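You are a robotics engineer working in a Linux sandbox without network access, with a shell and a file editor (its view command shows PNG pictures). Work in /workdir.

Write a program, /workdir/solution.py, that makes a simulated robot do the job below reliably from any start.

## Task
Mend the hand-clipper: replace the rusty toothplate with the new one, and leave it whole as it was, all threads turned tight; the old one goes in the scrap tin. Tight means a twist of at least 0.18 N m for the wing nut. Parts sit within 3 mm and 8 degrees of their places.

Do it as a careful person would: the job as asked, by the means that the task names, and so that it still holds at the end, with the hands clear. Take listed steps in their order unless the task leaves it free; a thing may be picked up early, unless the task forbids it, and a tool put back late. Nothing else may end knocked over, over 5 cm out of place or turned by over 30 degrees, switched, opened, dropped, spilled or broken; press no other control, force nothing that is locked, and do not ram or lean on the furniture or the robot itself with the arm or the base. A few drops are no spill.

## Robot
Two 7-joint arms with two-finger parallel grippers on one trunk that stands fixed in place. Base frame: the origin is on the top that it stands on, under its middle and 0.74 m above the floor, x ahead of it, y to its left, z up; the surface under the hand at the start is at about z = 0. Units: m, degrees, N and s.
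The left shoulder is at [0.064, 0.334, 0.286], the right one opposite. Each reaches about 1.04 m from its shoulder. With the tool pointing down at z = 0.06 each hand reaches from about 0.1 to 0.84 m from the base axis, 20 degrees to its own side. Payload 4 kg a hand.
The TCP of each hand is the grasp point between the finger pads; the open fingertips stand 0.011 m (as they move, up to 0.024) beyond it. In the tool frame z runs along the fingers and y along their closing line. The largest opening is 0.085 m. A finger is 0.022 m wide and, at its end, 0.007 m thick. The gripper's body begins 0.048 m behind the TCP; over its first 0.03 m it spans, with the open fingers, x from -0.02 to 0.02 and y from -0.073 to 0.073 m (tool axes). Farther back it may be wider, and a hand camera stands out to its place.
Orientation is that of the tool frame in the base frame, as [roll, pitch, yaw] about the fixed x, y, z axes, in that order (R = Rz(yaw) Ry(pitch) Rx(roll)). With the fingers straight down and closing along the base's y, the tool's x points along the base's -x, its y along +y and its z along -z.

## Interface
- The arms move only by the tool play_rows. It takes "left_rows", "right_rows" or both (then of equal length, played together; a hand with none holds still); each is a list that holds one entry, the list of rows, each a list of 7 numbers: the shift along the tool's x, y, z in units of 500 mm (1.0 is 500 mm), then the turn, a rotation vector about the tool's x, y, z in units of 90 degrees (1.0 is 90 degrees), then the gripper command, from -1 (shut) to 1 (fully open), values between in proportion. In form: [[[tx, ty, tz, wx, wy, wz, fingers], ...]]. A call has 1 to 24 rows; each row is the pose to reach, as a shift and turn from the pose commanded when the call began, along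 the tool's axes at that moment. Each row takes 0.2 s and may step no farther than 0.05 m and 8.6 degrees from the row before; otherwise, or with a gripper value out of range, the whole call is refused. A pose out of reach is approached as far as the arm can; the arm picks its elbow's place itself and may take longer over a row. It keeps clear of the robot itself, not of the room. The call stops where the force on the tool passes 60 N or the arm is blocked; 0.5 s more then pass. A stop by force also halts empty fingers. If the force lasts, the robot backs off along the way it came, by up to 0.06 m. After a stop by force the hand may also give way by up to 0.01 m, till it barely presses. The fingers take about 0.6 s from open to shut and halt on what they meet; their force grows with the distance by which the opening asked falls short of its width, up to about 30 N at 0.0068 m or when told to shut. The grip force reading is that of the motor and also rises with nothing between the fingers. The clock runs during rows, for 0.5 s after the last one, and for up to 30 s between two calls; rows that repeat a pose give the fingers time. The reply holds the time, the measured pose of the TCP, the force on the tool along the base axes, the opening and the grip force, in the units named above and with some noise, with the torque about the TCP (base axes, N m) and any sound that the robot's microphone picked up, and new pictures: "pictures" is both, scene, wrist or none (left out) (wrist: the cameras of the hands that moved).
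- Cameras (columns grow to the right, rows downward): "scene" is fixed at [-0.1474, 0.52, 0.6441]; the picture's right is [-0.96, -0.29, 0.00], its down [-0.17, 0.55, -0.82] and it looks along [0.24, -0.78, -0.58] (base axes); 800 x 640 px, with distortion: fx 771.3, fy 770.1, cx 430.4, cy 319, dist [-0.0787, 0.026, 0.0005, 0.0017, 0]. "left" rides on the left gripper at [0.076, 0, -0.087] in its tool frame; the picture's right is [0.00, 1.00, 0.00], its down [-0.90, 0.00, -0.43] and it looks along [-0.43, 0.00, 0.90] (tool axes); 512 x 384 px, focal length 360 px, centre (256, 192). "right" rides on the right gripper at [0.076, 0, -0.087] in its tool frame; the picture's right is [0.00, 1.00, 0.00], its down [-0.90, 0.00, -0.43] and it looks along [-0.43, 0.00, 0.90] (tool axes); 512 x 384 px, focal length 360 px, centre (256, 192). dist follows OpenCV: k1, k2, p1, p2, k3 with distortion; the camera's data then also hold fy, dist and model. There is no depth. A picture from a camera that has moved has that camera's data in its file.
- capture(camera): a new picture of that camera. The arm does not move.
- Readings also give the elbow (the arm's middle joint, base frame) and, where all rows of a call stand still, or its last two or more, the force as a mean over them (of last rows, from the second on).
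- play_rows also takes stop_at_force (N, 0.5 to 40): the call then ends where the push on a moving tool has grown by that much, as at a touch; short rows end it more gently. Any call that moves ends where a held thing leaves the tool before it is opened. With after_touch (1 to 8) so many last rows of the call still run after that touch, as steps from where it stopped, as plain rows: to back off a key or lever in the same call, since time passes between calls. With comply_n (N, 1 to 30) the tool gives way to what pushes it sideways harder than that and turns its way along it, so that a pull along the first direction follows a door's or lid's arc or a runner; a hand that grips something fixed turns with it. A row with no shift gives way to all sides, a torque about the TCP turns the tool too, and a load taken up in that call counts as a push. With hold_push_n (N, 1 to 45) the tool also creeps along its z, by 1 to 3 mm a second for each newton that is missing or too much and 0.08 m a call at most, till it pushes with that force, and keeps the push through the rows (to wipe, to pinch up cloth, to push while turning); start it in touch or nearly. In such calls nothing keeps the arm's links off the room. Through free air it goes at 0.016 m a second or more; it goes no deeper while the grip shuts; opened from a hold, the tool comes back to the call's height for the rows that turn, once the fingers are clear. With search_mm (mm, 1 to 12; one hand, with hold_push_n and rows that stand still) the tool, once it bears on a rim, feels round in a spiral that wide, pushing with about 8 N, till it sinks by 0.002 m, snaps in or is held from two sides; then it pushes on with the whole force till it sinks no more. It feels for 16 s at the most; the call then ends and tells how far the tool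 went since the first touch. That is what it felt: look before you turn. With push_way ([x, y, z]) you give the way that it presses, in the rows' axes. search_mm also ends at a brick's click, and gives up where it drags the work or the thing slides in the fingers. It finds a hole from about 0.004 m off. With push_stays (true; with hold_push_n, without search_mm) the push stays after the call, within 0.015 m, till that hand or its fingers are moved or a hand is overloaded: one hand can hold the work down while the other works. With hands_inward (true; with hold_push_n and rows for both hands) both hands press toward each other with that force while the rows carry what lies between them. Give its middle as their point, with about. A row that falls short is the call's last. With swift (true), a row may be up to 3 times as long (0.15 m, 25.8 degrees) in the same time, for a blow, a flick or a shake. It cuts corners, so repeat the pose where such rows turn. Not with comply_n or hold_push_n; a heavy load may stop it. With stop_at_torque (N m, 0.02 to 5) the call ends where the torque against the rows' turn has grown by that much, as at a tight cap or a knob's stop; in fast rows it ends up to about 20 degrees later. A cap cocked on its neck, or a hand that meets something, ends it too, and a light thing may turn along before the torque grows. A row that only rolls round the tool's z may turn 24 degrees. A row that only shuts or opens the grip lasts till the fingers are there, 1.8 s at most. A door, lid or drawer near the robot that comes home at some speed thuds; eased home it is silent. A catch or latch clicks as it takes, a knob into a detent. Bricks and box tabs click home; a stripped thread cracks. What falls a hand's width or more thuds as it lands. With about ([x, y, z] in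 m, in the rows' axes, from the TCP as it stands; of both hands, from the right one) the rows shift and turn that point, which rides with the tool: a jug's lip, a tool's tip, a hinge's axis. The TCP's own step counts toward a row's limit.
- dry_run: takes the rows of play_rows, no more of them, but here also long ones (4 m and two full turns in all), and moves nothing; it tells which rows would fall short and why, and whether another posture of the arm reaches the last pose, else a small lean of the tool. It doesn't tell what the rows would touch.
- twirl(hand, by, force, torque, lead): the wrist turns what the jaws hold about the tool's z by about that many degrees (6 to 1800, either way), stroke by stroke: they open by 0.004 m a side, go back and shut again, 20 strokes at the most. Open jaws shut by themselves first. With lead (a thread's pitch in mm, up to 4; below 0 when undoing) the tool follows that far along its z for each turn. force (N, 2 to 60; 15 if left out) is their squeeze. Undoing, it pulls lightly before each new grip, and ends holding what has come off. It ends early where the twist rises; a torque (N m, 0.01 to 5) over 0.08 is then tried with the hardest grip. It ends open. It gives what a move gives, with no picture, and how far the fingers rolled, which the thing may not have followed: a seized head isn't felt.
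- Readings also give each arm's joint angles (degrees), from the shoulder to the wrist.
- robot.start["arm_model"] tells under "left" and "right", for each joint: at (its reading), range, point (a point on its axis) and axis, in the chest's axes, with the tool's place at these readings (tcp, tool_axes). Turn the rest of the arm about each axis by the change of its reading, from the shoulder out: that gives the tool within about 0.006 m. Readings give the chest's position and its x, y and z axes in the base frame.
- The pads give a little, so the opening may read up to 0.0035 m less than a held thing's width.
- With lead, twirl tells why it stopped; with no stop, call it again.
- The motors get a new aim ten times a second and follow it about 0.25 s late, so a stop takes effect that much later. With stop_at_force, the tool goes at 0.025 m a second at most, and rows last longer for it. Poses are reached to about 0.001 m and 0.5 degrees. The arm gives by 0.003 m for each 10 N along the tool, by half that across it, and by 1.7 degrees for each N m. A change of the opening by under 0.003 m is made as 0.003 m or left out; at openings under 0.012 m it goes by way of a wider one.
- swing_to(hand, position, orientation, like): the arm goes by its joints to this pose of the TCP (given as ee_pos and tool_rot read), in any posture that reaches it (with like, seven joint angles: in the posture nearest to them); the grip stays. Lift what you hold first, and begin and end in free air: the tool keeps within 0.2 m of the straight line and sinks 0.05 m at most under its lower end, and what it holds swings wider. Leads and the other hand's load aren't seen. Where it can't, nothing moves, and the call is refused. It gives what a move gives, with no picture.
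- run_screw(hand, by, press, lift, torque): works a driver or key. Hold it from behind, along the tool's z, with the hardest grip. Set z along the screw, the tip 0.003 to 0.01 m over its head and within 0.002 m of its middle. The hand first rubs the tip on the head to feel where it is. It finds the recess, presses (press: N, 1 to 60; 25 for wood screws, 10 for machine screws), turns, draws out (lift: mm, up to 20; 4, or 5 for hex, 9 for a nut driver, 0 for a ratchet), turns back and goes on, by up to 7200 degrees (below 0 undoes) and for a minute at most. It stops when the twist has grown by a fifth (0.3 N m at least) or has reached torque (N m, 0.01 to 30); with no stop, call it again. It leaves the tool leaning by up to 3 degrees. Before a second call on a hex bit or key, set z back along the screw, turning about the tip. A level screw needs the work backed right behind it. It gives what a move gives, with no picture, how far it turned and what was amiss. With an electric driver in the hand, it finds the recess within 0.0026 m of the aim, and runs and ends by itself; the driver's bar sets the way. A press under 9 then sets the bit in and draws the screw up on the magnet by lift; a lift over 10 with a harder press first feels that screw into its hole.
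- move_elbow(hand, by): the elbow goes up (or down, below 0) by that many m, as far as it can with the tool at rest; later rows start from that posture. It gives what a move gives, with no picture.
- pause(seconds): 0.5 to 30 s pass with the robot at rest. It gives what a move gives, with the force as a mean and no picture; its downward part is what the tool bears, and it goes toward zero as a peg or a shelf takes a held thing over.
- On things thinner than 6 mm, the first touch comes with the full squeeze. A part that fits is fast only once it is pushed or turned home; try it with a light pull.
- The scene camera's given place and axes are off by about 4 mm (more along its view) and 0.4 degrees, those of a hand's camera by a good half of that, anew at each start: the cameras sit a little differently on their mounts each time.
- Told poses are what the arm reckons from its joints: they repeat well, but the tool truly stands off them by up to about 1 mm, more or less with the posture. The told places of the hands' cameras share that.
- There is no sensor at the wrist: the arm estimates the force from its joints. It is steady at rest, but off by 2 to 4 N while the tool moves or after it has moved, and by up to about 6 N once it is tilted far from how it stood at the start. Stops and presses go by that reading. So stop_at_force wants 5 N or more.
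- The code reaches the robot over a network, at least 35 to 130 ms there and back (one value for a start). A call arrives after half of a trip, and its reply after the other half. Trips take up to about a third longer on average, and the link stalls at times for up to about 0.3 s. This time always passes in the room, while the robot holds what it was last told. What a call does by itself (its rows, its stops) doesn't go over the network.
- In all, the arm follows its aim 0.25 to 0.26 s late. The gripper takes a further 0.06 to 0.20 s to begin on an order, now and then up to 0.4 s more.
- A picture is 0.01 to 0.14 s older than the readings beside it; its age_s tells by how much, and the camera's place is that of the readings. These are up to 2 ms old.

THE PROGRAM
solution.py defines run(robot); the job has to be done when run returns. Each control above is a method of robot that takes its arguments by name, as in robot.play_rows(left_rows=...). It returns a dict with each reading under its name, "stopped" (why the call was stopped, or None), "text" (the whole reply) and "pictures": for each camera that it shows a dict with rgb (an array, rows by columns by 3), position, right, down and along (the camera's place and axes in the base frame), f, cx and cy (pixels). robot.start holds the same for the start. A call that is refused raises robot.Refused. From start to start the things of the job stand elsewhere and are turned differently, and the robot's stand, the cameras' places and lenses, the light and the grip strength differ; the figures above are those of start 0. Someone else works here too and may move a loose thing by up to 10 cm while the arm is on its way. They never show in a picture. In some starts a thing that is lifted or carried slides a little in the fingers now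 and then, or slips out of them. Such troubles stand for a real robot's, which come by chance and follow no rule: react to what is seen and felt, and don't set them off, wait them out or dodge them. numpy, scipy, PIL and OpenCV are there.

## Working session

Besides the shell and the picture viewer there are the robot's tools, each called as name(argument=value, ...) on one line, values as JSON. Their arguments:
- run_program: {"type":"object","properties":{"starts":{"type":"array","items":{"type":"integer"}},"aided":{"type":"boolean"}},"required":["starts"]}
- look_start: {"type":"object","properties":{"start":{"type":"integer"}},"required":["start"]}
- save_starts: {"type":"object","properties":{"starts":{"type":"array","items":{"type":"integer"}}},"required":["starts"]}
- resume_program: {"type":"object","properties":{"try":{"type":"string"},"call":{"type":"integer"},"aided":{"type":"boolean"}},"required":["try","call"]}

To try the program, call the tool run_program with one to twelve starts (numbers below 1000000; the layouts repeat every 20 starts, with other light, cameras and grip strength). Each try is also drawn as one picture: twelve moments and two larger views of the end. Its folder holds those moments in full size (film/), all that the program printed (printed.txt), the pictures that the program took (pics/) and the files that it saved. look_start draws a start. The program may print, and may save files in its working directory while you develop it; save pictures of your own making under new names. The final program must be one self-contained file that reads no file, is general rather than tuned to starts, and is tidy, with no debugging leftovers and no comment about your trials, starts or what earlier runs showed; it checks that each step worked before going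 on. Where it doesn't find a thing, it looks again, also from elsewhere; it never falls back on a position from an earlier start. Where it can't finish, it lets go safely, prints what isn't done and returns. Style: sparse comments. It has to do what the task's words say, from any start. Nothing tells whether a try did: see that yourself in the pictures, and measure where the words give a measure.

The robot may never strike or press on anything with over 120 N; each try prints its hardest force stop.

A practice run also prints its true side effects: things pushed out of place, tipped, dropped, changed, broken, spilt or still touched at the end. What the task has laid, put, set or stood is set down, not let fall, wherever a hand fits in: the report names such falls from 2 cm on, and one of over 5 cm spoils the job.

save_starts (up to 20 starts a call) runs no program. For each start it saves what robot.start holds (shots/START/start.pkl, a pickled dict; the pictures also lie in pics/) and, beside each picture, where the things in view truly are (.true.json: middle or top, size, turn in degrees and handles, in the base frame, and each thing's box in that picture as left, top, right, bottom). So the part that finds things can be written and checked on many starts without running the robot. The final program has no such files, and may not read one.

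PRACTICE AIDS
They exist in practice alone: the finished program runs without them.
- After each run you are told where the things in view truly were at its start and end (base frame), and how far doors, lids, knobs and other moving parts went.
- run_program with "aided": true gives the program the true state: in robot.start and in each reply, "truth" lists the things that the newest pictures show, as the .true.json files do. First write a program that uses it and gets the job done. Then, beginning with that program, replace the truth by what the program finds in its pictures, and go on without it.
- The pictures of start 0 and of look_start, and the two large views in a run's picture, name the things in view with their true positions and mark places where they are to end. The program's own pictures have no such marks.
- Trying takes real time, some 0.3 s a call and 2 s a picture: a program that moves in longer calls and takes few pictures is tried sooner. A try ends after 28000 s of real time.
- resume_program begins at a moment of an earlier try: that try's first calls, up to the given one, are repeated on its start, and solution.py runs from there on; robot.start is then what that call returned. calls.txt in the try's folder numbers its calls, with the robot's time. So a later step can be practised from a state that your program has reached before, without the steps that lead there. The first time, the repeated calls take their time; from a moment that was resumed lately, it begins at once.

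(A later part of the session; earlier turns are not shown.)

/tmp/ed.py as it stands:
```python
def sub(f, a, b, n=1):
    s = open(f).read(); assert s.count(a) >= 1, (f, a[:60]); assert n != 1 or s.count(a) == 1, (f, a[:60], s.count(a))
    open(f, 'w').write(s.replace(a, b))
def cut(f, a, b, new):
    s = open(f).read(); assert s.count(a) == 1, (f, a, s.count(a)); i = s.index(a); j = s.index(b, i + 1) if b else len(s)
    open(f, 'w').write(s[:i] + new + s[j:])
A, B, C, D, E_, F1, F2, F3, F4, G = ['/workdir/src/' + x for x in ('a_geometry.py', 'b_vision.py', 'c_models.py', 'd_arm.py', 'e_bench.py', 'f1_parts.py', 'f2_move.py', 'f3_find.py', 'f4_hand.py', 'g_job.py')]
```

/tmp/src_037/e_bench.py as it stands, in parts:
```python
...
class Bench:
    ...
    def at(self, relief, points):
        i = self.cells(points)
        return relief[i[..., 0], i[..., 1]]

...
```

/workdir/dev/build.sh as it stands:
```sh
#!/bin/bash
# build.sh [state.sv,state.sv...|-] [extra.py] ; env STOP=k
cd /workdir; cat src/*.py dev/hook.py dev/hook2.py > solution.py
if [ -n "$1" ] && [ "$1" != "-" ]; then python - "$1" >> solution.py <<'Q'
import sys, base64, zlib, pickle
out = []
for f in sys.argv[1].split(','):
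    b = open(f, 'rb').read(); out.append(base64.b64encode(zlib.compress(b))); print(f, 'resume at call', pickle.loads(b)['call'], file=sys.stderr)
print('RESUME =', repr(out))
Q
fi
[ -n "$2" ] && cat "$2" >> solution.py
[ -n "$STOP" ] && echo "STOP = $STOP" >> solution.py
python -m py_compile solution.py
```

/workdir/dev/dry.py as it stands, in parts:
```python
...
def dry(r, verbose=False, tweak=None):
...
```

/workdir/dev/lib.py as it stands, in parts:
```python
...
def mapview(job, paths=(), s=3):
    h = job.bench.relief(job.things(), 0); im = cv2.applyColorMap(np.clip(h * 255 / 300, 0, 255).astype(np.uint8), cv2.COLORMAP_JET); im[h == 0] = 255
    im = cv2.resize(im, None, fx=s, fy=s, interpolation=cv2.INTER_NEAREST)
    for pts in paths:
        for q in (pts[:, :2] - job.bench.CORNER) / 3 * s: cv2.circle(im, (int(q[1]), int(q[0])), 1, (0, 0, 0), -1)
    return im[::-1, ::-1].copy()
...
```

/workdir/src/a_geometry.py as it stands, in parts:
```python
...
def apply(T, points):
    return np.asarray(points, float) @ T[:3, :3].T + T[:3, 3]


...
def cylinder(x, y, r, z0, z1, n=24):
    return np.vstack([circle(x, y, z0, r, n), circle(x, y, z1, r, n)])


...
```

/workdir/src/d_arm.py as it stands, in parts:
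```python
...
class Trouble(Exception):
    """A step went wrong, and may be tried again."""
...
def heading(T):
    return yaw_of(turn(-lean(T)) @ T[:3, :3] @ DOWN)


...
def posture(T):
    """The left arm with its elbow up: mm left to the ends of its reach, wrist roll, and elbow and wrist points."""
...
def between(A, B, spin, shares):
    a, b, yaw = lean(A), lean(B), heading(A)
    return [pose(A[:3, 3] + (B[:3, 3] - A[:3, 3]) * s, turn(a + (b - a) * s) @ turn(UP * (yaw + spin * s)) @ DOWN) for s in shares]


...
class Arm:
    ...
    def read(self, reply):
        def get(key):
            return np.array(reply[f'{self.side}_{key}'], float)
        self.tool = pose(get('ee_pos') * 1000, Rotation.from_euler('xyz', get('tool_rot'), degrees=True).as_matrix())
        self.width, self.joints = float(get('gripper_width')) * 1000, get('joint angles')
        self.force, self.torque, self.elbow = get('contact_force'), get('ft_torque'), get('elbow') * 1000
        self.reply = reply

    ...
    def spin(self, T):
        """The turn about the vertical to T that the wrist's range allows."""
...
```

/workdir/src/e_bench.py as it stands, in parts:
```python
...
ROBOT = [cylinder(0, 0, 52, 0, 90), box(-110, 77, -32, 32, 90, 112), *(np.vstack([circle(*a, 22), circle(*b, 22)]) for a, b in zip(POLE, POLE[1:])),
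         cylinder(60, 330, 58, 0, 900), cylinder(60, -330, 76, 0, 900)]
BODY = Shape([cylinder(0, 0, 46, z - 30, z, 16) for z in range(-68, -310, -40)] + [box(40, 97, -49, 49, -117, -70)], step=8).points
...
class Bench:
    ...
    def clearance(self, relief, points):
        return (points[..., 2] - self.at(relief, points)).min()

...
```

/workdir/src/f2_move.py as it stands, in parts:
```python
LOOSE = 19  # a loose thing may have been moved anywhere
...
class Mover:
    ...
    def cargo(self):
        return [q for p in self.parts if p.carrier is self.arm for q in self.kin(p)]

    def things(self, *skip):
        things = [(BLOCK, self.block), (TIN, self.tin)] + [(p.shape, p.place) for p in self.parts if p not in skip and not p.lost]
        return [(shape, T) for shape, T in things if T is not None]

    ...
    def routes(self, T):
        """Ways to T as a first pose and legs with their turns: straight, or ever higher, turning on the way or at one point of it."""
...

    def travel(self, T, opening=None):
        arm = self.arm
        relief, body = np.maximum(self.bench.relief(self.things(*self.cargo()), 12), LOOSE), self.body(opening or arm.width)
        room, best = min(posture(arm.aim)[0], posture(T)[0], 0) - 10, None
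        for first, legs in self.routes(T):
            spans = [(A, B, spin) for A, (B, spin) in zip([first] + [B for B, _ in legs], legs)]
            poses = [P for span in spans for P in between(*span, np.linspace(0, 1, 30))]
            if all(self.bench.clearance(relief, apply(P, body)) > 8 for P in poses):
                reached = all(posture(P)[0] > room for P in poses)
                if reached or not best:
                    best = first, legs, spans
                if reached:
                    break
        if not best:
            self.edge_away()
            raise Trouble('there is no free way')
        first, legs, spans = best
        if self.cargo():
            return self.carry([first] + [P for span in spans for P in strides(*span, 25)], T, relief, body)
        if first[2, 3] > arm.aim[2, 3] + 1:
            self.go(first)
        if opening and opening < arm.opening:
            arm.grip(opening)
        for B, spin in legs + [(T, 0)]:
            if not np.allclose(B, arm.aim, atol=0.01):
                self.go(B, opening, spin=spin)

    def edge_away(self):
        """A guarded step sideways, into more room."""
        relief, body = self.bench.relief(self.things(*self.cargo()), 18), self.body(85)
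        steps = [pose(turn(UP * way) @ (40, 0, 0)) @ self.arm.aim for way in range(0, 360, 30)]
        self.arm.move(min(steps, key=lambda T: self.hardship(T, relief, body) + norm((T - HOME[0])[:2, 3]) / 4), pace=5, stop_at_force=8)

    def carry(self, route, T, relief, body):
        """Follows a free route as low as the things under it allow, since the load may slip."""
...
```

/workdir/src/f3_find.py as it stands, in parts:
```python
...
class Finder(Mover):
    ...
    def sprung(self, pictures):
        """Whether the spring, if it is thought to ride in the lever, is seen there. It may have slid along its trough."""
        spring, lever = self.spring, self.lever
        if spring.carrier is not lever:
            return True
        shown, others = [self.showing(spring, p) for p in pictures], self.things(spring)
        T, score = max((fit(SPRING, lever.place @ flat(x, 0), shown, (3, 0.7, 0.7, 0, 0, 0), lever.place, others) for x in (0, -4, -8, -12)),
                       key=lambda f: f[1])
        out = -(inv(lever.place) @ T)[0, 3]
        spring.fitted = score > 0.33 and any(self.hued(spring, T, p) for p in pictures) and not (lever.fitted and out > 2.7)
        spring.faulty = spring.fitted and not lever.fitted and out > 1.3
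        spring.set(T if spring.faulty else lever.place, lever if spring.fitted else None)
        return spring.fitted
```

```bash
cd /workdir; cat src/f4_hand.py src/d_arm.py
```

```text
HANDOVER = pose((360, -50, 410), np.array([[-1.0, 0, 0], [0, 0, 1], [0, 1, 0]]))
READY = HANDOVER @ flat(0, 0, -60, -80), (-43, 25, -28, 126, -70, 90, -24)


class Handler(Finder):
    """Picks the parts up and lays them down."""
    straight, shunned = False, ()

    def effort(self, T, pinch, tight, wide):
        return self.hardship(T, tight, hand_points(pinch.opening)) + self.hardship(T, wide, BODY, 8)

    def best_grip(self, part, *ignored):
        """Its cost, the share of that which is due to things in the way or to the arm's limits, the pinch and the tool's pose."""
        loose = self.kin(part) + [p for p in self.parts if p.fitted and part.fitted]
        things = [t for t in self.things(*loose, *ignored) if not (part.fitted and t[0] is BLOCK)]
        tight, wide = self.bench.relief(things, 3), self.bench.relief(things, 12)
        best = 1200, 1200, None, None
        for cost, pinch, grip in part.grips():
            if cost < best[0] and (slant := norm(lean(T := part.place @ grip))) < 58:
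                effort = self.effort(T, pinch, tight, wide)
                cost += effort + abs(self.arm.spin(T)) / 40 + max(slant - 42, 0) + 2 * max(abs(90 - angle(T[:3, 1], UP)) - 15, 0)
                if cost < best[0] and part.astray:
                    cost += tilt_of(part.righted(grip, pinch))
                best = min(best, (cost, effort, pinch, T), key=lambda o: o[0])
        return best

    def choose_grip(self, part):
        _, _, pinch, T = self.best_grip(part)
        if pinch is None:
            raise Trouble(f'the {part.name} lies where the fingers do not get at it')
        part.pinch = pinch
        return T

    def neighbours(self, point, reach):
        """The parts that lie loose near this point."""
        loose = [p for p in self.parts if not (p.fitted or p.lost or p.carrier)]
        return [p for p in loose if norm((apply(p.place, p.shape.corners) - point)[:, :2], axis=1).min() < reach]

    def hindrance(self, part):
        """A loose part that has to go before this one can be taken."""
        effort = self.best_grip(part)[1]
        if effort > 60:
            gains = {p: effort - self.best_grip(part, *self.kin(p))[1] for p in self.neighbours(part.middle, part.shape.radius + 40) if p is not part}
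            return max((p for p in gains if gains[p] > 40), key=gains.get, default=None)
        return None

    def approach(self, part, T):
        opening, up = part.pinch.opening, unit(UP - T[:3, 1] * T[2, 1])
        if abs(wrap(heading(T) - heading(self.arm.aim))) > 10 or norm(lean(T) - lean(self.arm.aim)) > 10:
            self.hover(T, 45, (opening,))
        for height, within in ((22, 0.6), (0, 0.4)):
            if self.arm.move(pose(up * height) @ T, opening, pace=5, stop_at_force=8):
                for other in self.neighbours(T[:3, 3], 35):
                    other.lost = True
                self.go(raised(self.arm.aim, 30))
                raise Trouble(f'the fingers met something beside the {part.name}')
            self.arm.settle(pose(up * height) @ T, within=within)

    def shut(self, part):
        if not self.arm.shuts_on(part.pinch.width):
            self.let_go(part)
            raise Trouble(f'the {part.name} was not between the fingers')

    def let_go(self, part):
        self.arm.grip(part.pinch.opening)
        if part.carrier is self.arm:
            part.set(part.place)
        self.go(raised(self.arm.aim, 30))

    def reach_for(self, part, choose):
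        """Comes over the part and looks, till it lies where it was thought to."""
        for _ in range(3):
            T, before = choose(part), part.middle
            self.hover(T, 45, (85, 60, part.pinch.opening))
            if not self.spot(part, self.arm.picture()):
                break
            if norm((part.middle - before)[:2]) < 8:
                return choose(part)
        self.miss(part, 'is not where it was')

    def pick(self, part):
        part = self.hindrance(part) or part
        self.take(part, self.reach_for(part, self.choose_grip))
        lift = part.entry + 4 if part.fitted else max(part.entry + 4, 12) if part.astray else 12
        self.straight = part.pinch is part.usual and norm(lean(self.arm.aim)) < 1 and not part.astray
        part.fitted = part.faulty = part.astray = False
        if self.arm.move(raised(self.arm.aim, lift), pace=5, stop_at_force=15):
            raise Trouble(f'the {part.name} is stuck')

    def take(self, part, T):
        """Shuts the fingers on the part, and sees how it then sits in them."""
        arm = self.arm
        self.approach(part, T)
        self.shut(part)
        picture, others = self.showing(part, arm.picture()), self.screens(part)
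        tip, across = apply(part.place, part.pinch.tip), arm.tool[:3, 1]
        shift = across * ((arm.tool[:3, 3] - tip) @ across)
        squeezed, frame = pose(shift) @ about(tip, align(T[:3, 1], across)) @ part.place, flat(*(tip + shift), heading(arm.tool))
        stayed = [fit(part.shape, S, [picture], (0, 2, 0, 0, 0, 4), frame, others) for S in (squeezed, part.place)]
        crept = [fit(part.shape, pose(arm.tool[:3, 0] * x) @ squeezed, [picture], (2, 2, 0, 0, 0, 4), frame, others) for x in (-2, 2)]
        part.set(max(stayed + [(S, score - 0.15) for S, score in crept], key=lambda f: f[1])[0], arm)
        part.held, part.slid = imprint(part.shape, part.place, picture, others), False

    def turn_over(self, part):
        """The right hand takes a long part by its tail, and rolls it upright."""
        arm, idle = self.arm, self.idle
        tail = pose(part.others[-1].tip, HANDOVER) @ flat(0, 0, -finger_reach(part.pinch.width))

        def tool(first, last):
            return self.holding(part, HANDOVER @ flat(0, 0, 0, first - last) @ inv(tail))
        first, last = min(itertools.product(range(-180, 1, 10), (0, -180)), key=lambda rolls: norm(lean(tool(*rolls))))
        self.travel(tool(first, last))
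        self.regard(part, arm.picture())
        T = part.place @ tail @ flat(0, 0, 0, last)
        idle.swing(*READY)
        if idle.move(T @ flat(0, 0, -60), 45) or idle.move(T, pace=5, stop_at_force=8) or not idle.shuts_on(part.pinch.width + 1):
            raise Trouble(f'the right hand does not get hold of the {part.name}')
        arm.grip(45)
        part.set(part.place, idle)
        self.go(raised(arm.aim, 60))
        idle.move(HANDOVER @ flat(0, 0, 0, last), spin=first - last)

    def take_back(self, part):
        if not self.idle.shuts_on(part.pinch.width + 1):
            raise Slipped(f'the {part.name} is no longer held')
        part.pinch, self.straight = part.usual, False
        grip = part.usual.grip(part.usual.yaws[0])
        self.hover(part.place @ grip, 45, (60,))
        self.spot(part, self.arm.picture())
        self.take(part, part.place @ grip)
        self.retire()

    def retire(self):
        """Sends the right hand back out of the way."""
        if self.rest and self.idle.aim is not self.rest[0]:
            self.idle.grip(45)
            self.idle.move(self.idle.aim @ flat(0, 0, -60), pace=10)
            self.idle.swing(*self.rest)

    def regard(self, part, picture):
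        """Sees whether the part has slid in the fingers."""
        if self.arm.width < part.pinch.width - 5:
            raise Slipped(f'the {part.name} is no longer held')
        frame, others = self.arm.tool @ flat(0, 0, finger_reach(part.pinch.width) - 5), self.screens(part)
        pictures, slack = [self.showing(part, picture)], (0.5, 0.1, 2, 0.5, 2, 0.3)
        _, still = fit(part.held, part.place, pictures, (0.05,) * 6, frame, others, (1, 0.8))
        T, slid = max((fit(part.held, raised(part.place, -drop), pictures, slack, frame, others) for drop in (-2, 0, 2, 4, 6, 8)), key=lambda f: f[1])
        if slid > min(still + 0.15, 1.7 * still + 0.01):
            part.set(T, self.arm)
            part.slid = True

    def holding(self, part, goal):
        """The tool pose that brings the held part to goal."""
        return goal @ inv(part.offset)

    def parking(self, part):
        """A bare spot nearby, from which the part is easy to take again."""
        things, here, level = self.things(*self.cargo()), part.middle, part.righted(inv(part.offset), part.pinch)
        upright = tilt_of(level) < 1
        clear, wide, tight = (self.bench.relief(things, margin) for margin in (33 if upright or part.long else 70, 12, 3))
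        spots = self.bench.centres[::4, ::4][clear[::4, ::4] == 0]
        spots = spots[(spots[:, 0] > (90 if upright else 220)) & (norm(spots - self.block[:3, 3], axis=1) < 480)]
        hurdles = self.bench.at(clear, here + np.linspace(0, 1, 16)[:, None, None] * (spots - here)).max(0)
        options = [(norm(spot - here) + 2 * max(hurdle - 80, 0) + abs(swing) / 2, spot, swing)
                   for spot, hurdle in zip(spots, hurdles) if all(norm(spot - s) > 60 for s in self.shunned) for swing in range(-180, 180, 30)]
        for _, spot, swing in sorted(options, key=lambda o: o[0]):
            goal = centred(part.shape, flat(0, 0, 0, heading(self.arm.aim) + swing) @ level, spot)
            corners, T = apply(goal, part.shape.corners), self.holding(part, goal)
            corners = np.vstack([corners, corners - corners[:, 2:] * goal[:3, 2]])
            if self.bench.at(clear, corners).max() > 0 or corners[:, 0].min() < 90 or abs(self.arm.spin(T)) > 181:
                continue
            if any(self.hardship(S, wide, hand_points(part.pinch.opening), -2) > 0 for S in ([T] if upright else [T, T @ part.withdrawal])):
                continue
            grips = [goal @ part.usual.grip(yaw) for yaw in part.usual.yaws]
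            if not upright or any(self.effort(S, part.usual, tight, wide) + self.hardship(raised(S, 45), wide, hand_points(85), 8) == 0 for S in grips):
                return goal
        raise Trouble('there is no free spot on the table')

    def set_down(self, part, goal):
        """Lowers the part till it is borne, and lets go."""
        self.travel(raised(self.holding(part, goal), 30))
        self.regard(part, self.arm.picture())
        T = self.holding(part, goal)
        doubt = 7 if part.pinch is part.usual else 14
        touched = self.arm.move(raised(T, doubt + 1), pace=5, stop_at_force=7) or self.arm.move(raised(T, -doubt), pace=2, stop_at_force=5)
        if touched != 'touch' or self.arm.tool[2, 3] > T[2, 3] + doubt:
            self.go(raised(self.arm.aim, 20))
            self.shunned += (apply(goal, part.shape.middle),)
            raise Trouble(f'the {part.name} did not come down as it should')
        self.arm.grip(part.pinch.opening)
        part.set(goal)

    def park(self, part):
        """A part that is laid down askew sinks toward upright as the hand draws back, and is then looked for."""
        goal = self.parking(part)
        self.set_down(part, goal)
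        part.lost = tilt_of(goal) > 1
        if part.lost:
            self.go(self.arm.aim @ part.withdrawal, pace=8)
        self.go(raised(self.arm.aim, 30))
        part.lost = part.lost or not self.spot(part, self.arm.picture())


DOWN = np.diag([-1.0, 1.0, -1.0])
SHOULDERS = {'left': np.array([60.0, 330.0, 286.0]), 'right': np.array([60.0, -330.0, 286.0])}
UPPER_ARM, FOREARM, HAND = 420.8, 314.4, 309.5
LENS, GAZE = np.array([76.0, 0.0, -87.0]), 25.5


class Trouble(Exception):
    """A step went wrong, and may be tried again."""


class Slipped(Trouble):
    pass


def tool_pose(p, yaw, tilt=0.0):
    """Fingers down; at yaw 0 they close along y with the camera toward -x. Tilt lowers the camera's side."""
    return pose(p, turn(UP * yaw) @ DOWN @ turn([0, -tilt, 0]))


def view_pose(target, yaw, distance, slant=GAZE):
    """The tool pose whose camera looks at the target, that many degrees off the vertical."""
    T = tool_pose((0, 0, 0), yaw, slant - GAZE)
    return pose(target - apply(T, LENS + turn([0, -GAZE, 0]) @ UP * distance), T)


def lean(T):
    return rotvec(align(-UP, T[:3, 2]))


def heading(T):
    return yaw_of(turn(-lean(T)) @ T[:3, :3] @ DOWN)


def headed(T, yaw):
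    return pose(T[:3, 3], turn(lean(T)) @ turn(UP * yaw) @ DOWN)


def bearing(v):
    return np.degrees(np.arctan2(v[1], v[0]))


def posture(T):
    """The left arm with its elbow up: mm left to the ends of its reach, wrist roll, and elbow and wrist points."""
    shoulder, wrist = SHOULDERS['left'], apply(T, (0, 0, -HAND))
    line = wrist - shoulder
    d = np.clip(norm(line), 120, UPPER_ARM + FOREARM - 1)
    across = unit(np.cross(UP, line))
    elbow = shoulder + UPPER_ARM * turn(-across * np.degrees(np.arccos((UPPER_ARM ** 2 + d * d - FOREARM ** 2) / (2 * UPPER_ARM * d)))) @ unit(line)
    bend = np.cross(wrist - elbow, T[:3, 2])
    bend = unit(bend * np.sign(bend @ across) + 20 * across)
    roll = wrap(180 + np.degrees(np.arctan2(np.cross(bend, T[:3, 1]) @ T[:3, 2], bend @ T[:3, 1])))
    room = min(norm(line) - 245, 722 - norm(line), norm(line[:2]) - 150, 5 * (112 - angle(wrist - elbow, T[:3, 2])))
    return room, roll, elbow, wrist


def between(A, B, spin, shares):
    a, b, yaw = lean(A), lean(B), heading(A)
    return [pose(A[:3, 3] + (B[:3, 3] - A[:3, 3]) * s, turn(a + (b - a) * s) @ turn(UP * (yaw + spin * s)) @ DOWN) for s in shares]


def strides(A, B, spin, pace):
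    n = int(np.ceil(max(norm(B[:3, 3] - A[:3, 3]) / pace, (abs(spin) + norm(lean(B) - lean(A))) / 8, 1)))
    return between(A, B, spin, np.arange(1, n + 1) / n)


class Arm:
    def __init__(self, robot, side):
        self.robot, self.side, self.mount = robot, side, np.eye(4)
        self.read(robot.start)
        self.aim, self.opening = self.tool.copy(), self.width
        self.lens = inv(self.tool) @ camera_pose(robot.start['pictures'][side])

    def read(self, reply):
        def get(key):
            return np.array(reply[f'{self.side}_{key}'], float)
        self.tool = pose(get('ee_pos') * 1000, Rotation.from_euler('xyz', get('tool_rot'), degrees=True).as_matrix())
        self.width, self.joints = float(get('gripper_width')) * 1000, get('joint angles')
        self.force, self.torque, self.elbow = get('contact_force'), get('ft_torque'), get('elbow') * 1000
        self.reply = reply

    @property
    def place(self):
        return self.tool

    def rows(self, poses, openings):
        steps = [inv(self.aim) @ T for T in poses]
        return {self.side + '_rows': [[[float(v) for v in (*S[:3, 3] / 500, *rotvec(S) / 90, np.clip(w / 42.5 - 1, -1, 1))]
                                       for S, w in zip(steps, openings)]]}

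    def play(self, poses, openings=None, **options):
        """Returns None when the rows ran to their end, else 'touch', 'short' or 'blocked'."""
        openings = openings or [self.opening] * len(poses)
        for i in range(0, len(poses), 24):
            part = poses[i:i + 24]
            self.read(self.robot.play_rows(**self.rows(part, openings[i:i + 24]), **options))
            stopped, self.opening = self.reply['stopped'] or '', openings[i:i + 24][-1]
            if "row's line" in stopped:
                line = [T for A, B in zip([self.aim] + part, part) for T in between(A, B, wrap(heading(B) - heading(A)), np.linspace(0, 1, 11))]
                self.aim = min(line, key=lambda T: norm((T - self.tool)[:3] * (50, 50, 50, 1)))
                return 'touch'
            if stopped or 'out of reach' in self.reply['text']:
                self.aim = self.tool.copy()
                if 'left the tool' in stopped:
                    raise Slipped('it slipped out of the fingers')
                return 'touch' if 'asked' in stopped else 'blocked' if stopped else 'short'
            self.aim = part[-1].copy()
        return None

    def spin(self, T):
        """The turn about the vertical to T that the wrist's range allows."""
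        least = wrap(heading(T) - heading(self.aim))
        (_, now, _, wrist), (_, then, _, goal) = posture(self.aim), posture(T)
        now += 360 * round((self.joints[6] - now) / 360)
        now += wrap(bearing(goal - SHOULDERS['left']) - bearing(wrist - SHOULDERS['left']))
        rolls = {s: then + 360 * round((now - s - then) / 360) for s in (least, least - 360, least + 360)}
        return min(rolls, key=lambda s: abs(s) + 25 * max(abs(rolls[s]) - 175, 0))

    def move(self, T, opening=None, pace=40, spin=None, hold=0, **options):
        poses = strides(self.aim, T, wrap(heading(T) - heading(self.aim)) if spin is None else spin, pace)
        poses += poses[-1:] * hold
        return self.play(poses, None if opening is None else [opening] * len(poses), **options)

    def grip(self, opening):
        self.play([self.aim], [opening])

    def shuts_on(self, width):
        for _ in range(3):
            if not self.opening and abs(self.width - width + 0.7) < 3:
                return True
            self.grip(0)
        return False

    def miss(self, T, point):
        return apply(T, point) - apply(self.tool, point)

    def settle(self, T, point=(0, 0, 0), within=0.4, tries=4):
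        """Takes out the arm's steady error at a point of the tool. Fails where something holds the tool off."""
        for _ in range(tries):
            error = inv(self.aim) @ self.tool
            if norm(error[:3, 3]) > 2.4 and norm(self.force) > 6.5:
                return False
            if np.abs(self.miss(T, point)).max() <= within and norm(rotvec(inv(T) @ self.tool)) < 0.45:
                break
            self.aim = self.aim @ pose(0.7 * error[:3, 3], turn(0.7 * rotvec(error)))
            self.move(T, hold=1)
        return True

    def twist(self):
        """The torque about the vertical, as a mean at rest."""
        readings = []
        for _ in range(3):
            self.read(self.robot.pause(seconds=0.5))
            readings.append(self.torque[2])
        return np.mean(readings)

    def raise_elbow(self):
        self.read(self.robot.move_elbow(hand=self.side, by=0.3))

    def askew(self):
        """Whether the arm has left the posture that the plans reckon with."""
        _, roll, elbow, _ = posture(self.tool)
        return norm(self.elbow - elbow) > 140 or abs(wrap(self.joints[6] - roll)) > 70

    def swing(self, T, like):
        orientation = Rotation.from_matrix(T[:3, :3]).as_euler('xyz', degrees=True).tolist()
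        self.read(self.robot.swing_to(hand=self.side, position=(T[:3, 3] / 1000).tolist(), orientation=orientation, like=[float(a) for a in like]))
        self.aim = T

    def picture(self):
        data = self.robot.capture(camera=self.side)['pictures'][self.side]
        self.tool = camera_pose(data) @ inv(self.lens)
        picture = Picture(data, self.tool, self.width)
        picture.place(self.mount)
        return picture
```

```bash
cd /workdir; cat dev/dry.py; cat dev/force.py; cat dev/hook2.py | head -80
```

```text
exec(open('/workdir/dev/lib.py').read())
def dry(r, verbose=False, tweak=None):
    global fit, imprint
    job = load(r, 1); P = [pk(f) for f in sorted(glob.glob(f'/workdir/runs/{r}/*.pk'))[:12]]
    T, pts = leaflet_pts(truth(P)['clipper leaflet']); X = apply(T, pts)
    from scipy.spatial import cKDTree; tree = cKDTree(X)
    arm = job.arm; real = arm.play
    def play(poses, openings=None, **o):
        who = sys._getframe(2).f_code.co_name
        up = {'set_down': 7, 'press': 2, 'entries': 11 if job.nut.carrier else 0}.get(who, 0) if o.get('stop_at_force') == 5 else 0
        real([raised(P, up) for P in poses], openings)
        if openings and openings[-1] == 0: arm.width = job.cur.pinch.width - 0.7
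        return 'touch' if up else None
    arm.play = play; job.limber = arm.raise_elbow = lambda: None; arm.picture = lambda: None; arm.twist = lambda: 0
    job.spot = lambda *a: True; job.regard = job.sight = lambda *a: None; job.showing = lambda *a: None; job.sprung = lambda *a: True; job.find_tin = lambda *a: True
    def check_tin(): job.view(job.tin[:3, 3], 260); job.scrapped = True
    job.check_tin = check_tin
    job.comes_off = lambda: job.nut.fitted
    def tighten():
        job.grasp_nut(job.window()); job.tight = True; job.let_go(job.nut); job.nut.set(job.block)
    job.tighten = tighten
    fit = lambda shape, T, *a, **k: (T, 1); imprint = lambda s, *a: s
    if tweak: tweak(job)
    out = []; t0 = time.time()
    for k in range(60):
        step = job.next_step()
        if not step: break
        job.cur = step[2] if len(step) > 2 else job.nut; n = len(job.path); arm.joints[6] = posture(arm.aim)[1]
        ok = job.attempt(*step); path = job.path[n:]
        gap = min(tree.query(apply(P, hand_points(40)))[0].min() for P in path[::2]) if path else 99
        out.append((step[0], ok, gap, max([P[2, 3] for P in path] or [0]), max([strain(P) for P in path] or [0])))
        if verbose: print(k, *[round(v) if isinstance(v, float) else v for v in out[-1]], job.cur.middle.round(), 'tilt %.0f' % tilt_of(job.cur.place), 'lean', lean(arm.aim).round(), 'h %.0f' % heading(arm.aim))
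    print(r, 'steps', len(out), 'troubles', sum(not o[1] for o in out), 'gap %.0f' % min(o[2] for o in out), min(out, key=lambda o: o[2])[0], '| top', [round(o[3]) for o in out if 'lay' in o[0] or 'put on' in o[0]], 'strain %.0f' % max(o[4] for o in out), 'cpu %.0f' % (time.time() - t0))
    return job
if __name__ == '__main__' and len(sys.argv) > 1:
    for r in sys.argv[1:]: dry(r, len(sys.argv) == 2)

MAXT = 9
_plan = {}
_playF = Arm.play
def _playF1(self, poses, openings=None, **o):
    job = _job[0]
    if _sys._getframe(1).f_code.co_name == 'carry':
        if not _plan:
            rng = _plan['rng'] = np.random.default_rng(int(abs(job.block[0, 3] * 1e6)) % 100000)
            for names in FORCE: _plan[str(rng.choice(names))] = int(rng.integers(1, 3))
            _say('   PLAN', {k: v for k, v in _plan.items() if k != 'rng'})
        held = next(p for p in job.parts if p.carrier is self)
        key = next(k for k, v in vars(job).items() if v is held)
        if key in _plan and len(poses) > 3:
            _plan[key] -= 1
            if _plan[key] == 0 or key == 'old' and _plan[key] == 1:
                del _plan[key]
                k = int(_plan['rng'].integers(1, len(poses))); part = poses[:k + 2]
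                _playF(self, part, [self.opening] * k + [held.pinch.width + 10] * (len(part) - k)); _say('   FORCED', held.name, k, len(poses), self.tool[:3, 3])
                raise Slipped('forced')
    return _playF(self, poses, openings, **o)
Arm.play = _playF1


import time as _time, traceback as _tb
_job = [None]
def _state():
    j = _job[0]
    if j is None: return None
    return dict(block=j.block, tin=j.tin, parts={p.name: (p.place, 'arm' if p.carrier is j.arm else 'idle' if p.carrier is j.idle else p.carrier and p.carrier.name, p.fitted) for p in j.parts},
                flags={p.name: (p.faulty, p.lost) for p in j.parts}, more={p.name: dict(astray=p.astray, slid=p.slid, failures=p.failures, searches=p.searches) for p in j.parts}, pinch={p.name: (p.pinches + p.others).index(p.pinch) for p in j.parts}, straight=j.straight, tight=j.tight, scrapped=j.scrapped)
def _p(T): return 'None' if T is None else '(%.1f %.1f %.1f y%.1f t%.1f)' % (*T[:3, 3], yaw_of(T), angle(T[:3, 2], UP))
_log = open('log.txt', 'w')
def _say(*a): print(*a, file=_log, flush=True)
_fit = fit; _fits = []
def fit(shape, T, pictures, *a, **k):
    R = _fit(shape, T, pictures, *a, **k); _fits.append(R); del _fits[:-40]
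    if _sys._getframe(1).f_code.co_name == 'sight': _say('      block', '%.2f' % R[1], (R[0] - T)[:2, 3], '%.2f' % (yaw_of(R[0]) - yaw_of(T)))
    return R
_regard = Job.regard
def _regard1(self, part, picture):
    T = part.place; del _fits[:]; r = _regard(self, part, picture); best = max(_fits[1:], key=lambda f: f[1]); D = inv(self.arm.tool)
    tip = apply(inv(T), apply(self.arm.tool, (0, 0, 20)))
    tr = [t for t in (_last[0] or []) if t['name'].endswith(part.name)]
    _say('      regard #%d' % _count[0], part.name, 'still %.2f slid %.2f' % (_fits[0][1], best[1]), 'd', apply(D @ best[0], tip) - (0, 0, 20), rotvec(D @ best[0] @ inv(T) @ self.arm.tool), 'SLID' if not np.allclose(T, part.place) else '',
         *(['true-est', np.round(np.array(tr[0]['centre']) * 1000 - part.middle, 1), 'tilt', tr[0]['tilt']] if tr else []))
    return r
Job.regard = _regard1
def _trace(cls, name):
    real = getattr(cls, name)
    def f(self, *a, **k):
        del _fits[:]; r = real(self, *a, **k)
        part = a[0] if a and isinstance(a[0], Part) else None
        if name == 'choose_grip' and norm(lean(r)) < 1: return r
        _say('   t%.0f' % self.arm.reply['t'], name, '#%d' % _count[0], part.name + ' ' + _p(part.place) if part else '', 'w%.1f' % self.arm.width, _p(r) if isinstance(r, np.ndarray) else '%.2f' % r if isinstance(r, float) else r, 'dz %.2f aim %.1f' % (self.arm.tool[2, 3] - self.arm.aim[2, 3], self.arm.aim[2, 3]) if name == 'comes_off' else '', 'score %.2f' % max(f[1] for f in _fits) if name in ('spot', 'pick') and _fits else '', *(['fitted', part.fitted, 'astray', part.astray] if name == 'recover' else ['pinch', part.pinch.width, 'lean', lean(r)] if name == 'choose_grip' else []))
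        return r
    setattr(cls, name, f)
for _n in 'spot search pick parking set_down recover comes_off check_tin find_tin press choose_grip turn_over take_back tuck sprung'.split(): _trace(Job, _n)
_discern = Job.discern
def _discern1(self, part, target, reach, pictures):
    t0 = _time.process_time(); T, score = _discern(self, part, target, reach, pictures)
    tr = [t for t in (_last[0] or []) if t['name'].endswith(part.name)]
    _say('      discern #%d' % _count[0], part.name, target, reach, 'score %.2f' % score, 'cpu %.0f' % (_time.process_time() - t0), *([] if T is None else [apply(T, part.shape.middle), 'yaw %.0f tilt %.0f' % (yaw_of(T), tilt_of(T))]), *[(t['centre'], t['yaw'], t['tilt'], t['foot_top_z']) for t in tr])
    _pickle.dump(dict(name=part.name, target=target, reach=reach, count=_count[0], state=_state(), T=T, score=score), open('discern%03d.dc' % _count[0], 'wb'))
    return T, score
Job.discern = _discern1
_played0 = Arm.play
def _played1(self, poses, openings=None, **o):
    r = _played0(self, poses, openings, **o)
    if r or (o and o.get('stop_at_force') not in (15, 7)  and _sys._getframe(2).f_code.co_name != 'approach'): _say('      play', o, r, 'at', self.tool[:3, 3], 'goal', poses[-1][:3, 3], 'F', self.force, 'tq', self.torque, 'q7', self.joints[6], [l[:100] for l in self.reply['text'].split('\n') if 'sound' in l or 'heard' in l])
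    return r
Arm.play = _played1
_calls = [0]
class _Counted:
    def __init__(self, robot):
        self.r = robot; self.start = robot.start if 'left_ee_pos' in robot.start and not RESUME else dict(robot.pause(seconds=0.5), pictures={s: dict(position=[0, 0, 0], right=[1, 0, 0], down=[0, 1, 0], along=[0, 0, 1]) for s in ('left', 'right')})
    def __getattr__(self, n):
        v = getattr(self.r, n)
        if n in ('start', 'Refused'): return v
        def f(*a, **k):
            _calls[0] += 1; return v(*a, **k)
        return f
def _save(job, k):
    s = dict(_state(), free=np.packbits(job.bench.free), known=job.bench.known, wood=job.bench.wood, mount=job.arm.mount, lens=job.arm.lens, aim=job.arm.aim, opening=job.arm.opening, call=_calls[0], step=k, rest=job.rest, idle=(job.idle.aim, job.idle.opening), count=_count[0])
    _pickle.dump(s, open(f'state{k:02d}.sv', 'wb'))
def _load(job, s):
    job.block, job.tin, job.arm.mount = s['block'], s['tin'], s['mount']
    b = job.bench = Bench.__new__(Bench); b.wood, b.known = s['wood'], s['known']; b.free = np.unpackbits(s['free']).reshape(30, *b.SIZE) > 0; b.level()
    b.centres = np.dstack([*np.indices(b.SIZE) * b.CELL + b.CORNER[:, None, None], np.zeros(b.SIZE)])
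    by = {p.name: p for p in job.parts}; by['arm'] = job.arm; by['idle'] = job.idle; job.rest = s.get('rest') or (job.idle.aim, job.idle.joints); job.idle.aim, job.idle.opening = s.get('idle') or (job.idle.aim, job.idle.opening)
    if np.allclose(job.idle.aim, job.rest[0]): job.idle.aim = job.rest[0]
    for p in job.parts:
        place, c, p.fitted = s['parts'][p.name]
        if place is not None: p.set(place, by.get(c))
    for p in job.parts:
        p.faulty, p.lost = s['flags'][p.name]
        if 'more' in s: p.__dict__.update(s['more'][p.name]); p.pinch = (p.pinches + p.others)[s['pinch'][p.name]]
    job.straight, job.tight, job.scrapped, job.surveyed, job.arm.lens = s['straight'], s['tight'], s['scrapped'], True, s['lens']
    job.arm.aim, job.arm.opening = s['aim'], s['opening']; _calls[0] = s['call'] + 1; _count[0] = s['count']
RESUME = None
_k = [0]; _t0 = [0]
class _Stop(Exception): pass
```

```bash
cd /workdir; python - <<'E'
exec(open('/tmp/ed.py').read())
sub(F3, "spring.fitted = score > 0.33 and", "spring.fitted = score > 0.2 and")
E
cp -r src /tmp/src_044; dev/build.sh -; time (python dev/dry.py 037_start8{1,2,3,4,6} > /tmp/d1.txt 2>&1 & python dev/dry.py 037_start8{8,9} 037_start9{1,9} 043_start108 043_start115 > /tmp/d2.txt 2>&1; wait); cat /tmp/d1.txt /tmp/d2.txt | cut -c1-220
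```

```text
037_start81 steps 26 troubles 0 gap 42 put on the finger lever | top [119, 118, 120, 118, 118, 122, 118, 118, 124, 138, 130] strain 8 cpu 19
037_start82 steps 28 troubles 0 gap 17 put on the wing nut | top [125, 118, 160, 190, 118, 90, 122, 118, 188, 158, 138, 130] strain 171 cpu 13
037_start83 steps 26 troubles 0 gap 55 pick up the thumb handle | top [119, 118, 120, 118, 118, 122, 118, 118, 124, 138, 130] strain 10 cpu 19
037_start84 steps 26 troubles 0 gap 38 put on the finger lever | top [119, 118, 120, 136, 118, 122, 118, 137, 124, 138, 130] strain 11 cpu 10
037_start86 steps 26 troubles 0 gap 55 lay the thumb handle aside | top [119, 118, 120, 118, 118, 122, 118, 118, 124, 138, 130] strain 6 cpu 14
037_start88 steps 28 troubles 0 gap 43 lay the thumb handle aside | top [119, 118, 120, 118, 120, 158, 122, 120, 118, 124, 138, 130] strain 10 cpu 14
037_start89 steps 28 troubles 0 gap 40 pick up the head cover | top [119, 118, 120, 118, 118, 158, 122, 118, 118, 124, 138, 130] strain 14 cpu 12
037_start91 steps 26 troubles 0 gap 42 pick up the finger lever | top [119, 118, 120, 118, 118, 122, 118, 118, 124, 138, 130] strain 14 cpu 17
lay the thumb handle aside: there is no free way
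put on the thumb handle: there is no free way
put on the thumb handle: there is no free way
put on the thumb handle: there is no free way
put on the thumb handle: there is no free way
put on the thumb handle: there is no free way
put on the thumb handle: there is no free way
put on the thumb handle: there is no free way
put on the thumb handle: there is no free way
put on the thumb handle: there is no free way
put on the thumb handle: there is no free way
put on the thumb handle: there is no free way
put on the thumb handle: there is no free way
put on the thumb handle: there is no free way
put on the thumb handle: there is no free way
037_start99 steps 60 troubles 15 gap 30 lay the washer aside | top [119, 118, 120, 136, 135, 135, 62, 122, 98, 98, 98, 98, 98, 98, 98, 98, 98, 98, 98, 98, 98, 98, 98, 98, 98, 98, 98, 98, 98, 98, 98, 98, 98, 98, 98, 98] s
043_start108 steps 28 troubles 0 gap 41 put on the finger lever | top [119, 118, 120, 118, 120, 158, 122, 118, 118, 124, 138, 130] strain 11 cpu 14
043_start115 steps 28 troubles 0 gap 20 lay the thumb handle aside | top [119, 118, 120, 118, 119, 68, 122, 118, 118, 124, 138, 130] strain 14 cpu 15
real	1m48.812s
user	3m2.977s
sys	0m0.386s
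```

```bash
cd /workdir; python dev/dry.py 037_start99 2>&1 | head -30 | cut -c1-200; grep -n "def " dev/lib.py; sed -n '/def mapview/,/^def /p' dev/lib.py | head -30; grep -v "discern\|truth" runs/037_start99/log.txt | grep -i "step\|parking" | head -20 | cut -c1-200
```

```text
0 unscrew the wing nut True 111 147 0 [ 140. -115.   93.] tilt 0 lean [ 0. -0.  0.] h 180
1 lay the wing nut aside True 49 119 0 [200.  -8.   9.] tilt 0 lean [ 0. -0.  0.] h 180
2 take off the washer True 83 133 0 [ 140. -115.   86.] tilt 0 lean [ 0. -0.  0.] h 180
3 lay the washer aside True 30 118 0 [236. -56.   4.] tilt 0 lean [ 0. -0.  0.] h -120
4 take off the head cover True 58 117 0 [ 140. -117.   85.] tilt 0 lean [ 0. -0.  0.] h 90
5 lay the head cover aside True 69 120 0 [224.  64.  11.] tilt 0 lean [ 0. -0.  0.] h 90
6 take off the finger lever True 93 113 9 [ 153. -175.   87.] tilt 0 lean [ 0. -0.  0.] h -73
7 lay the finger lever aside True 31 136 9 [308. 160.   5.] tilt 0 lean [ 0. -0.  0.] h 17
8 take off the thumb handle True 45 108 0 [ 123. -181.   90.] tilt 0 lean [ 0. -0.  0.] h -107
lay the thumb handle aside: there is no free way
9 lay the thumb handle aside False 117 135 0 [ 157. -161.  117.] tilt 0 lean [ 0. -0.  0.] h -107
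10 lay the thumb handle aside True 42 135 0 [296. 232.   8.] tilt 0 lean [ 0. -0.  0.] h -167
11 take off the rusty toothplate True 48 110 0 [140. -94.  52.] tilt 0 lean [ 0. -0.  0.] h 90
12 put the rusty toothplate in the tin True 136 148 5 [200.  -8.   9.] tilt 0 lean [0. 0. 0.] h 105
13 pick up the new toothplate True 81 148 0 [129. -15.  19.] tilt 0 lean [ 6. 10.  0.] h 148
14 lay the new toothplate aside True 78 62 0 [140.  16.   7.] tilt 0 lean [ 6. 10.  0.] h 148
15 pick up the new toothplate True 103 75 0 [140.  16.  19.] tilt 0 lean [0. 0. 0.] h 148
16 put on the new toothplate True 114 122 0 [140. -94.  42.] tilt 0 lean [ 0. -0.  0.] h 90
17 pick up the thumb handle True 46 112 0 [296. 232.  20.] tilt 0 lean [0. 0. 0.] h -167
put on the thumb handle: there is no free way
18 put on the thumb handle False 48 98 0 [296. 192.  80.] tilt 0 lean [0. 0. 0.] h -167
19 lay the thumb handle aside True 66 98 0 [296. 232.   8.] tilt 0 lean [ 0. -0.  0.] h -167
20 pick up the thumb handle True 72 71 0 [296. 232.  20.] tilt 0 lean [0. 0. 0.] h -167
put on the thumb handle: there is no free way
21 put on the thumb handle False 48 98 0 [296. 192.  80.] tilt 0 lean [0. 0. 0.] h -167
22 lay the thumb handle aside True 66 98 0 [296. 232.   8.] tilt 0 lean [ 0. -0.  0.] h -167
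23 pick up the thumb handle True 72 71 0 [296. 232.  20.] tilt 0 lean [0. 0. 0.] h -167
put on the thumb handle: there is no free way
24 put on the thumb handle False 48 98 0 [296. 192.  80.] tilt 0 lean [0. 0. 0.] h -167
25 lay the thumb handle aside True 66 98 0 [296. 232.   8.] tilt 0 lean [ 0. -0.  0.] h -167
5:def mount_of(s): return pose(CAL[s][:3] * 1000, turn(np.degrees(CAL[s][3:])))
6:def old(name):
14:def draw(pic, items, scale=3, crop=None, hand=False):
31:def sheet(ims, cols, out='/tmp/m1.png'):
37:def pk(f):
42:def pks(run, pat=''):
44:def small(p, s=0.6):
46:def run_pics(r): return [pk(f) for f in sorted(glob.glob(f'/workdir/runs/{r}/*.pk'))]
47:def truth(P):
54:def compare(P):
63:def load(run, k):
69:    job = Job(r); src = open('/workdir/dev/hook2.py').read(); i = src.index('def _load'); g = dict(globals(), _calls=[0], _count=[0]); exec(src[i:src.index('RESUME = None')], g); g['_load'](job, s)
71:    def play(poses, openings=None, **o):
76:def mapview(job, paths=(), s=3):
82:def leaflet_pts(t):
85:def bench_of(r):
def mapview(job, paths=(), s=3):
    h = job.bench.relief(job.things(), 0); im = cv2.applyColorMap(np.clip(h * 255 / 300, 0, 255).astype(np.uint8), cv2.COLORMAP_JET); im[h == 0] = 255
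    im = cv2.resize(im, None, fx=s, fy=s, interpolation=cv2.INTER_NEAREST)
    for pts in paths:
        for q in (pts[:, :2] - job.bench.CORNER) / 3 * s: cv2.circle(im, (int(q[1]), int(q[0])), 1, (0, 0, 0), -1)
    return im[::-1, ::-1].copy()
def leaflet_pts(t):
   t227 parking #14 wing nut (140.8 -116.2 21.1 y-179.7 t0.4) w13.2 (200.0 -8.0 -70.0 y180.0 t0.0)  
   t246 parking #18 washer (140.0 -115.2 20.5 y0.5 t0.2) w20.1 (164.0 52.0 -62.0 y0.5 t0.0)  
   t268 parking #22 head cover (140.2 -114.5 33.8 y-0.1 t0.1) w42.9 (260.0 41.5 -40.0 y-0.1 t0.0)  
   t296 parking #26 finger lever (140.6 -115.3 40.5 y0.1 t0.1) w9.6 (329.1 200.8 -41.5 y-59.9 t0.0)  
   t332 parking #30 thumb handle (138.7 -114.6 47.1 y-0.6 t0.2) w9.6 (434.1 297.1 -35.0 y-0.7 t0.0)  
   t389 parking #39 new toothplate (146.7 -25.4 -23.0 y58.5 t0.3) w12.0 (338.1 268.8 -35.0 y58.4 t0.0)  
```

```bash
cd /workdir; cat > /tmp/t1.py <<'E'
exec(open('/workdir/dev/dry.py').read().split("if __name__")[0])
rec = []
def tweak(job):
    tr = job.travel
    def travel(T, opening=None):
        try: return tr(T, opening)
        except Trouble as e:
            rec.append(1)
            if len(rec) == 3: raise SystemExit
            raise
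    ea = job.edge_away
    def edge():
        f = sys._getframe(1); L = f.f_locals
        if 'relief' in L:
            T = L['T']; print('from', job.arm.aim[:3,3].round(), heading(job.arm.aim).round(), 'to', T[:3,3].round(), heading(T).round(), 'spin', job.arm.spin(T), 'rolls', posture(job.arm.aim)[1], posture(T)[1])
            best = []
            for k, (first, legs) in enumerate(job.routes(T)):
                spans = [(A, B, spin) for A, (B, spin) in zip([first] + [B for B, _ in legs], legs)]
                poses = [P for span in spans for P in between(*span, np.linspace(0, 1, 30))]
                c = [job.bench.clearance(L['relief'], apply(P, L['body'])) for P in poses]
                P = poses[int(np.argmin(c))]; X = apply(P, L['body']); x = X[np.argmin(X[:,2] - job.bench.at(L['relief'], X))]
                best.append((min(c), k, first[2,3], int(np.argmin(c)), x.round(), poses))
            for b in sorted(best, key=lambda b: -b[0])[:4]: print(b[:5])
            for b in best[-5:]: print('  ', b[:5])
            b = max(best, key=lambda b: b[0])
            cv2.imwrite('/tmp/m%d.png' % (len(rec) + 1), mapview(job, [apply(P, L['body'][::9]) for P in b[5][::12]], 2))
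        ea()
    job.travel = travel; job.edge_away = edge
dry('037_start99', False, tweak)
E
python /tmp/t1.py
```

```text
from [ 126. -162.  108.] -107.0 to [313. 239.  56.] -167.0 spin -60.0000000000004 rolls -155.05149616183013 -32.48181461719639
(np.float64(-507.7941108530663), 111, np.float64(416.14368167724393), 0, array([ 111., -258.,  392.]))
(np.float64(-507.7941108530663), 113, np.float64(416.14368167724393), 0, array([ 111., -258.,  392.]))
(np.float64(-507.7941108530663), 114, np.float64(416.14368167724393), 0, array([ 111., -258.,  392.]))
(np.float64(-507.7941108530663), 115, np.float64(416.14368167724393), 0, array([ 111., -258.,  392.]))
   (np.float64(-507.7941108530663), 111, np.float64(416.14368167724393), 0, array([ 111., -258.,  392.]))
   (np.float64(-509.99998358290486), 112, np.float64(416.14368167724393), 41, array([  79., -244.,  390.]))
   (np.float64(-507.7941108530663), 113, np.float64(416.14368167724393), 0, array([ 111., -258.,  392.]))
   (np.float64(-507.7941108530663), 114, np.float64(416.14368167724393), 0, array([ 111., -258.,  392.]))
   (np.float64(-507.7941108530663), 115, np.float64(416.14368167724393), 0, array([ 111., -258.,  392.]))
lay the thumb handle aside: there is no free way
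from [313. 239.  38.] -167.0 to [ 126. -162.  118.] -107.0 spin 60.000000000000995 rolls -32.48178562417439 -155.0514682111559
(np.float64(-497.7941341097932), 111, np.float64(426.14368167724274), 29, array([ 111., -258.,  402.]))
(np.float64(-497.7941341097932), 112, np.float64(426.14368167724274), 89, array([ 111., -258.,  402.]))
(np.float64(-497.7941341097932), 114, np.float64(426.14368167724274), 89, array([ 111., -258.,  402.]))
(np.float64(-499.9999968882819), 115, np.float64(426.14368167724274), 48, array([  79., -244.,  400.]))
   (np.float64(-497.7941341097932), 111, np.float64(426.14368167724274), 29, array([ 111., -258.,  402.]))
   (np.float64(-497.7941341097932), 112, np.float64(426.14368167724274), 89, array([ 111., -258.,  402.]))
   (np.float64(-500.00000622540824), 113, np.float64(426.14368167724274), 48, array([  79., -244.,  400.]))
   (np.float64(-497.7941341097932), 114, np.float64(426.14368167724274), 89, array([ 111., -258.,  402.]))
   (np.float64(-499.9999968882819), 115, np.float64(426.14368167724274), 48, array([  79., -244.,  400.]))
put on the thumb handle: there is no free way
from [313. 239.  38.] -167.0 to [ 126. -162.  118.] -107.0 spin 60.000000000000995 rolls -32.48178562417439 -155.05146821115596
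(np.float64(-497.7941341097932), 111, np.float64(426.14368167724274), 29, array([ 111., -258.,  402.]))
(np.float64(-497.7941341097932), 112, np.float64(426.14368167724274), 89, array([ 111., -258.,  402.]))
(np.float64(-497.7941341097932), 114, np.float64(426.14368167724274), 89, array([ 111., -258.,  402.]))
(np.float64(-499.9999968882819), 115, np.float64(426.14368167724274), 48, array([  79., -244.,  400.]))
   (np.float64(-497.7941341097932), 111, np.float64(426.14368167724274), 29, array([ 111., -258.,  402.]))
   (np.float64(-497.7941341097932), 112, np.float64(426.14368167724274), 89, array([ 111., -258.,  402.]))
   (np.float64(-500.00000622540824), 113, np.float64(426.14368167724274), 48, array([  79., -244.,  400.]))
   (np.float64(-497.7941341097932), 114, np.float64(426.14368167724274), 89, array([ 111., -258.,  402.]))
   (np.float64(-499.9999968882819), 115, np.float64(426.14368167724274), 48, array([  79., -244.,  400.]))
```

```bash
cd /workdir; python - <<'E'
exec(open('/tmp/ed.py').read())
sub(E_, "cylinder(60, -330, 76, 0, 900)", "cylinder(60, -330, 66, 0, 900)")
cut(F2, "    def travel(self, T, opening=None):", "        if self.cargo():\n            return self.carry(", '''    def route(self, T, relief, body):
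        """The first free way to T that stays within reach, else the first free one."""
        room, best = min(posture(self.arm.aim)[0], posture(T)[0], 0) - 10, None
        for first, legs in self.routes(T):
            spans = [(A, B, spin) for A, (B, spin) in zip([first] + [B for B, _ in legs], legs)]
            poses = [P for span in spans for P in between(*span, np.linspace(0, 1, 30))]
            if all(self.bench.clearance(relief, apply(P, body)) > 8 for P in poses):
                if all(posture(P)[0] > room for P in poses):
                    return spans
                best = best or spans
        return best

    def travel(self, T, opening=None):
        arm, body = self.arm, self.body(opening or self.arm.width)
        for margin in (12, 6):
            relief = np.maximum(self.bench.relief(self.things(*self.cargo()), margin), LOOSE)
            if spans := self.route(T, relief, body):
                break
        else:
            self.edge_away()
            raise Trouble('there is no free way')
        first = spans[0][0]
''')
sub(F2, "for B, spin in legs + [(T, 0)]:", "for _, B, spin in spans + [(None, T, 0)]:")
E
sed -n '/def travel/,/def edge_away/p' src/f2_move.py; dev/build.sh -; ls runs | grep -E "^0(3[0-7]|43)" | tr '\n' ' '
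```

```text
    def travel(self, T, opening=None):
        arm, body = self.arm, self.body(opening or self.arm.width)
        for margin in (12, 6):
            relief = np.maximum(self.bench.relief(self.things(*self.cargo()), margin), LOOSE)
            if spans := self.route(T, relief, body):
                break
        else:
            self.edge_away()
            raise Trouble('there is no free way')
        first = spans[0][0]
        if self.cargo():
            return self.carry([first] + [P for span in spans for P in strides(*span, 25)], T, relief, body)
        if first[2, 3] > arm.aim[2, 3] + 1:
            self.go(first)
        if opening and opening < arm.opening:
            arm.grip(opening)
        for _, B, spin in spans + [(None, T, 0)]:
            if not np.allclose(B, arm.aim, atol=0.01):
                self.go(B, opening, spin=spin)

    def edge_away(self):
030_start46 030_start47 030_start48 030_start51 030_start52 030_start61 031_start61 032_start38 032_start42 032_start49 032_start52 032_start53 032_start54 032_start55 032_start57 033_start57 034_start60 034_start63 034_start65 034_start70 034_start75 034_start76 034_start77 034_start79 035_start60 035_start62 035_start64 035_start66 035_start67 035_start68 035_start69 035_start71 035_start72 035_start73 035_start74 035_start78 036_start68 037_start80 037_start81 037_start82 037_start83 037_start84 037_start85 037_start86 037_start88 037_start89 037_start90 037_start91 037_start99 043_start101 043_start103 043_start104 043_start106 043_start108 043_start111 043_start112 043_start113 043_start115 043_start116 043_start118 043_start119 
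```

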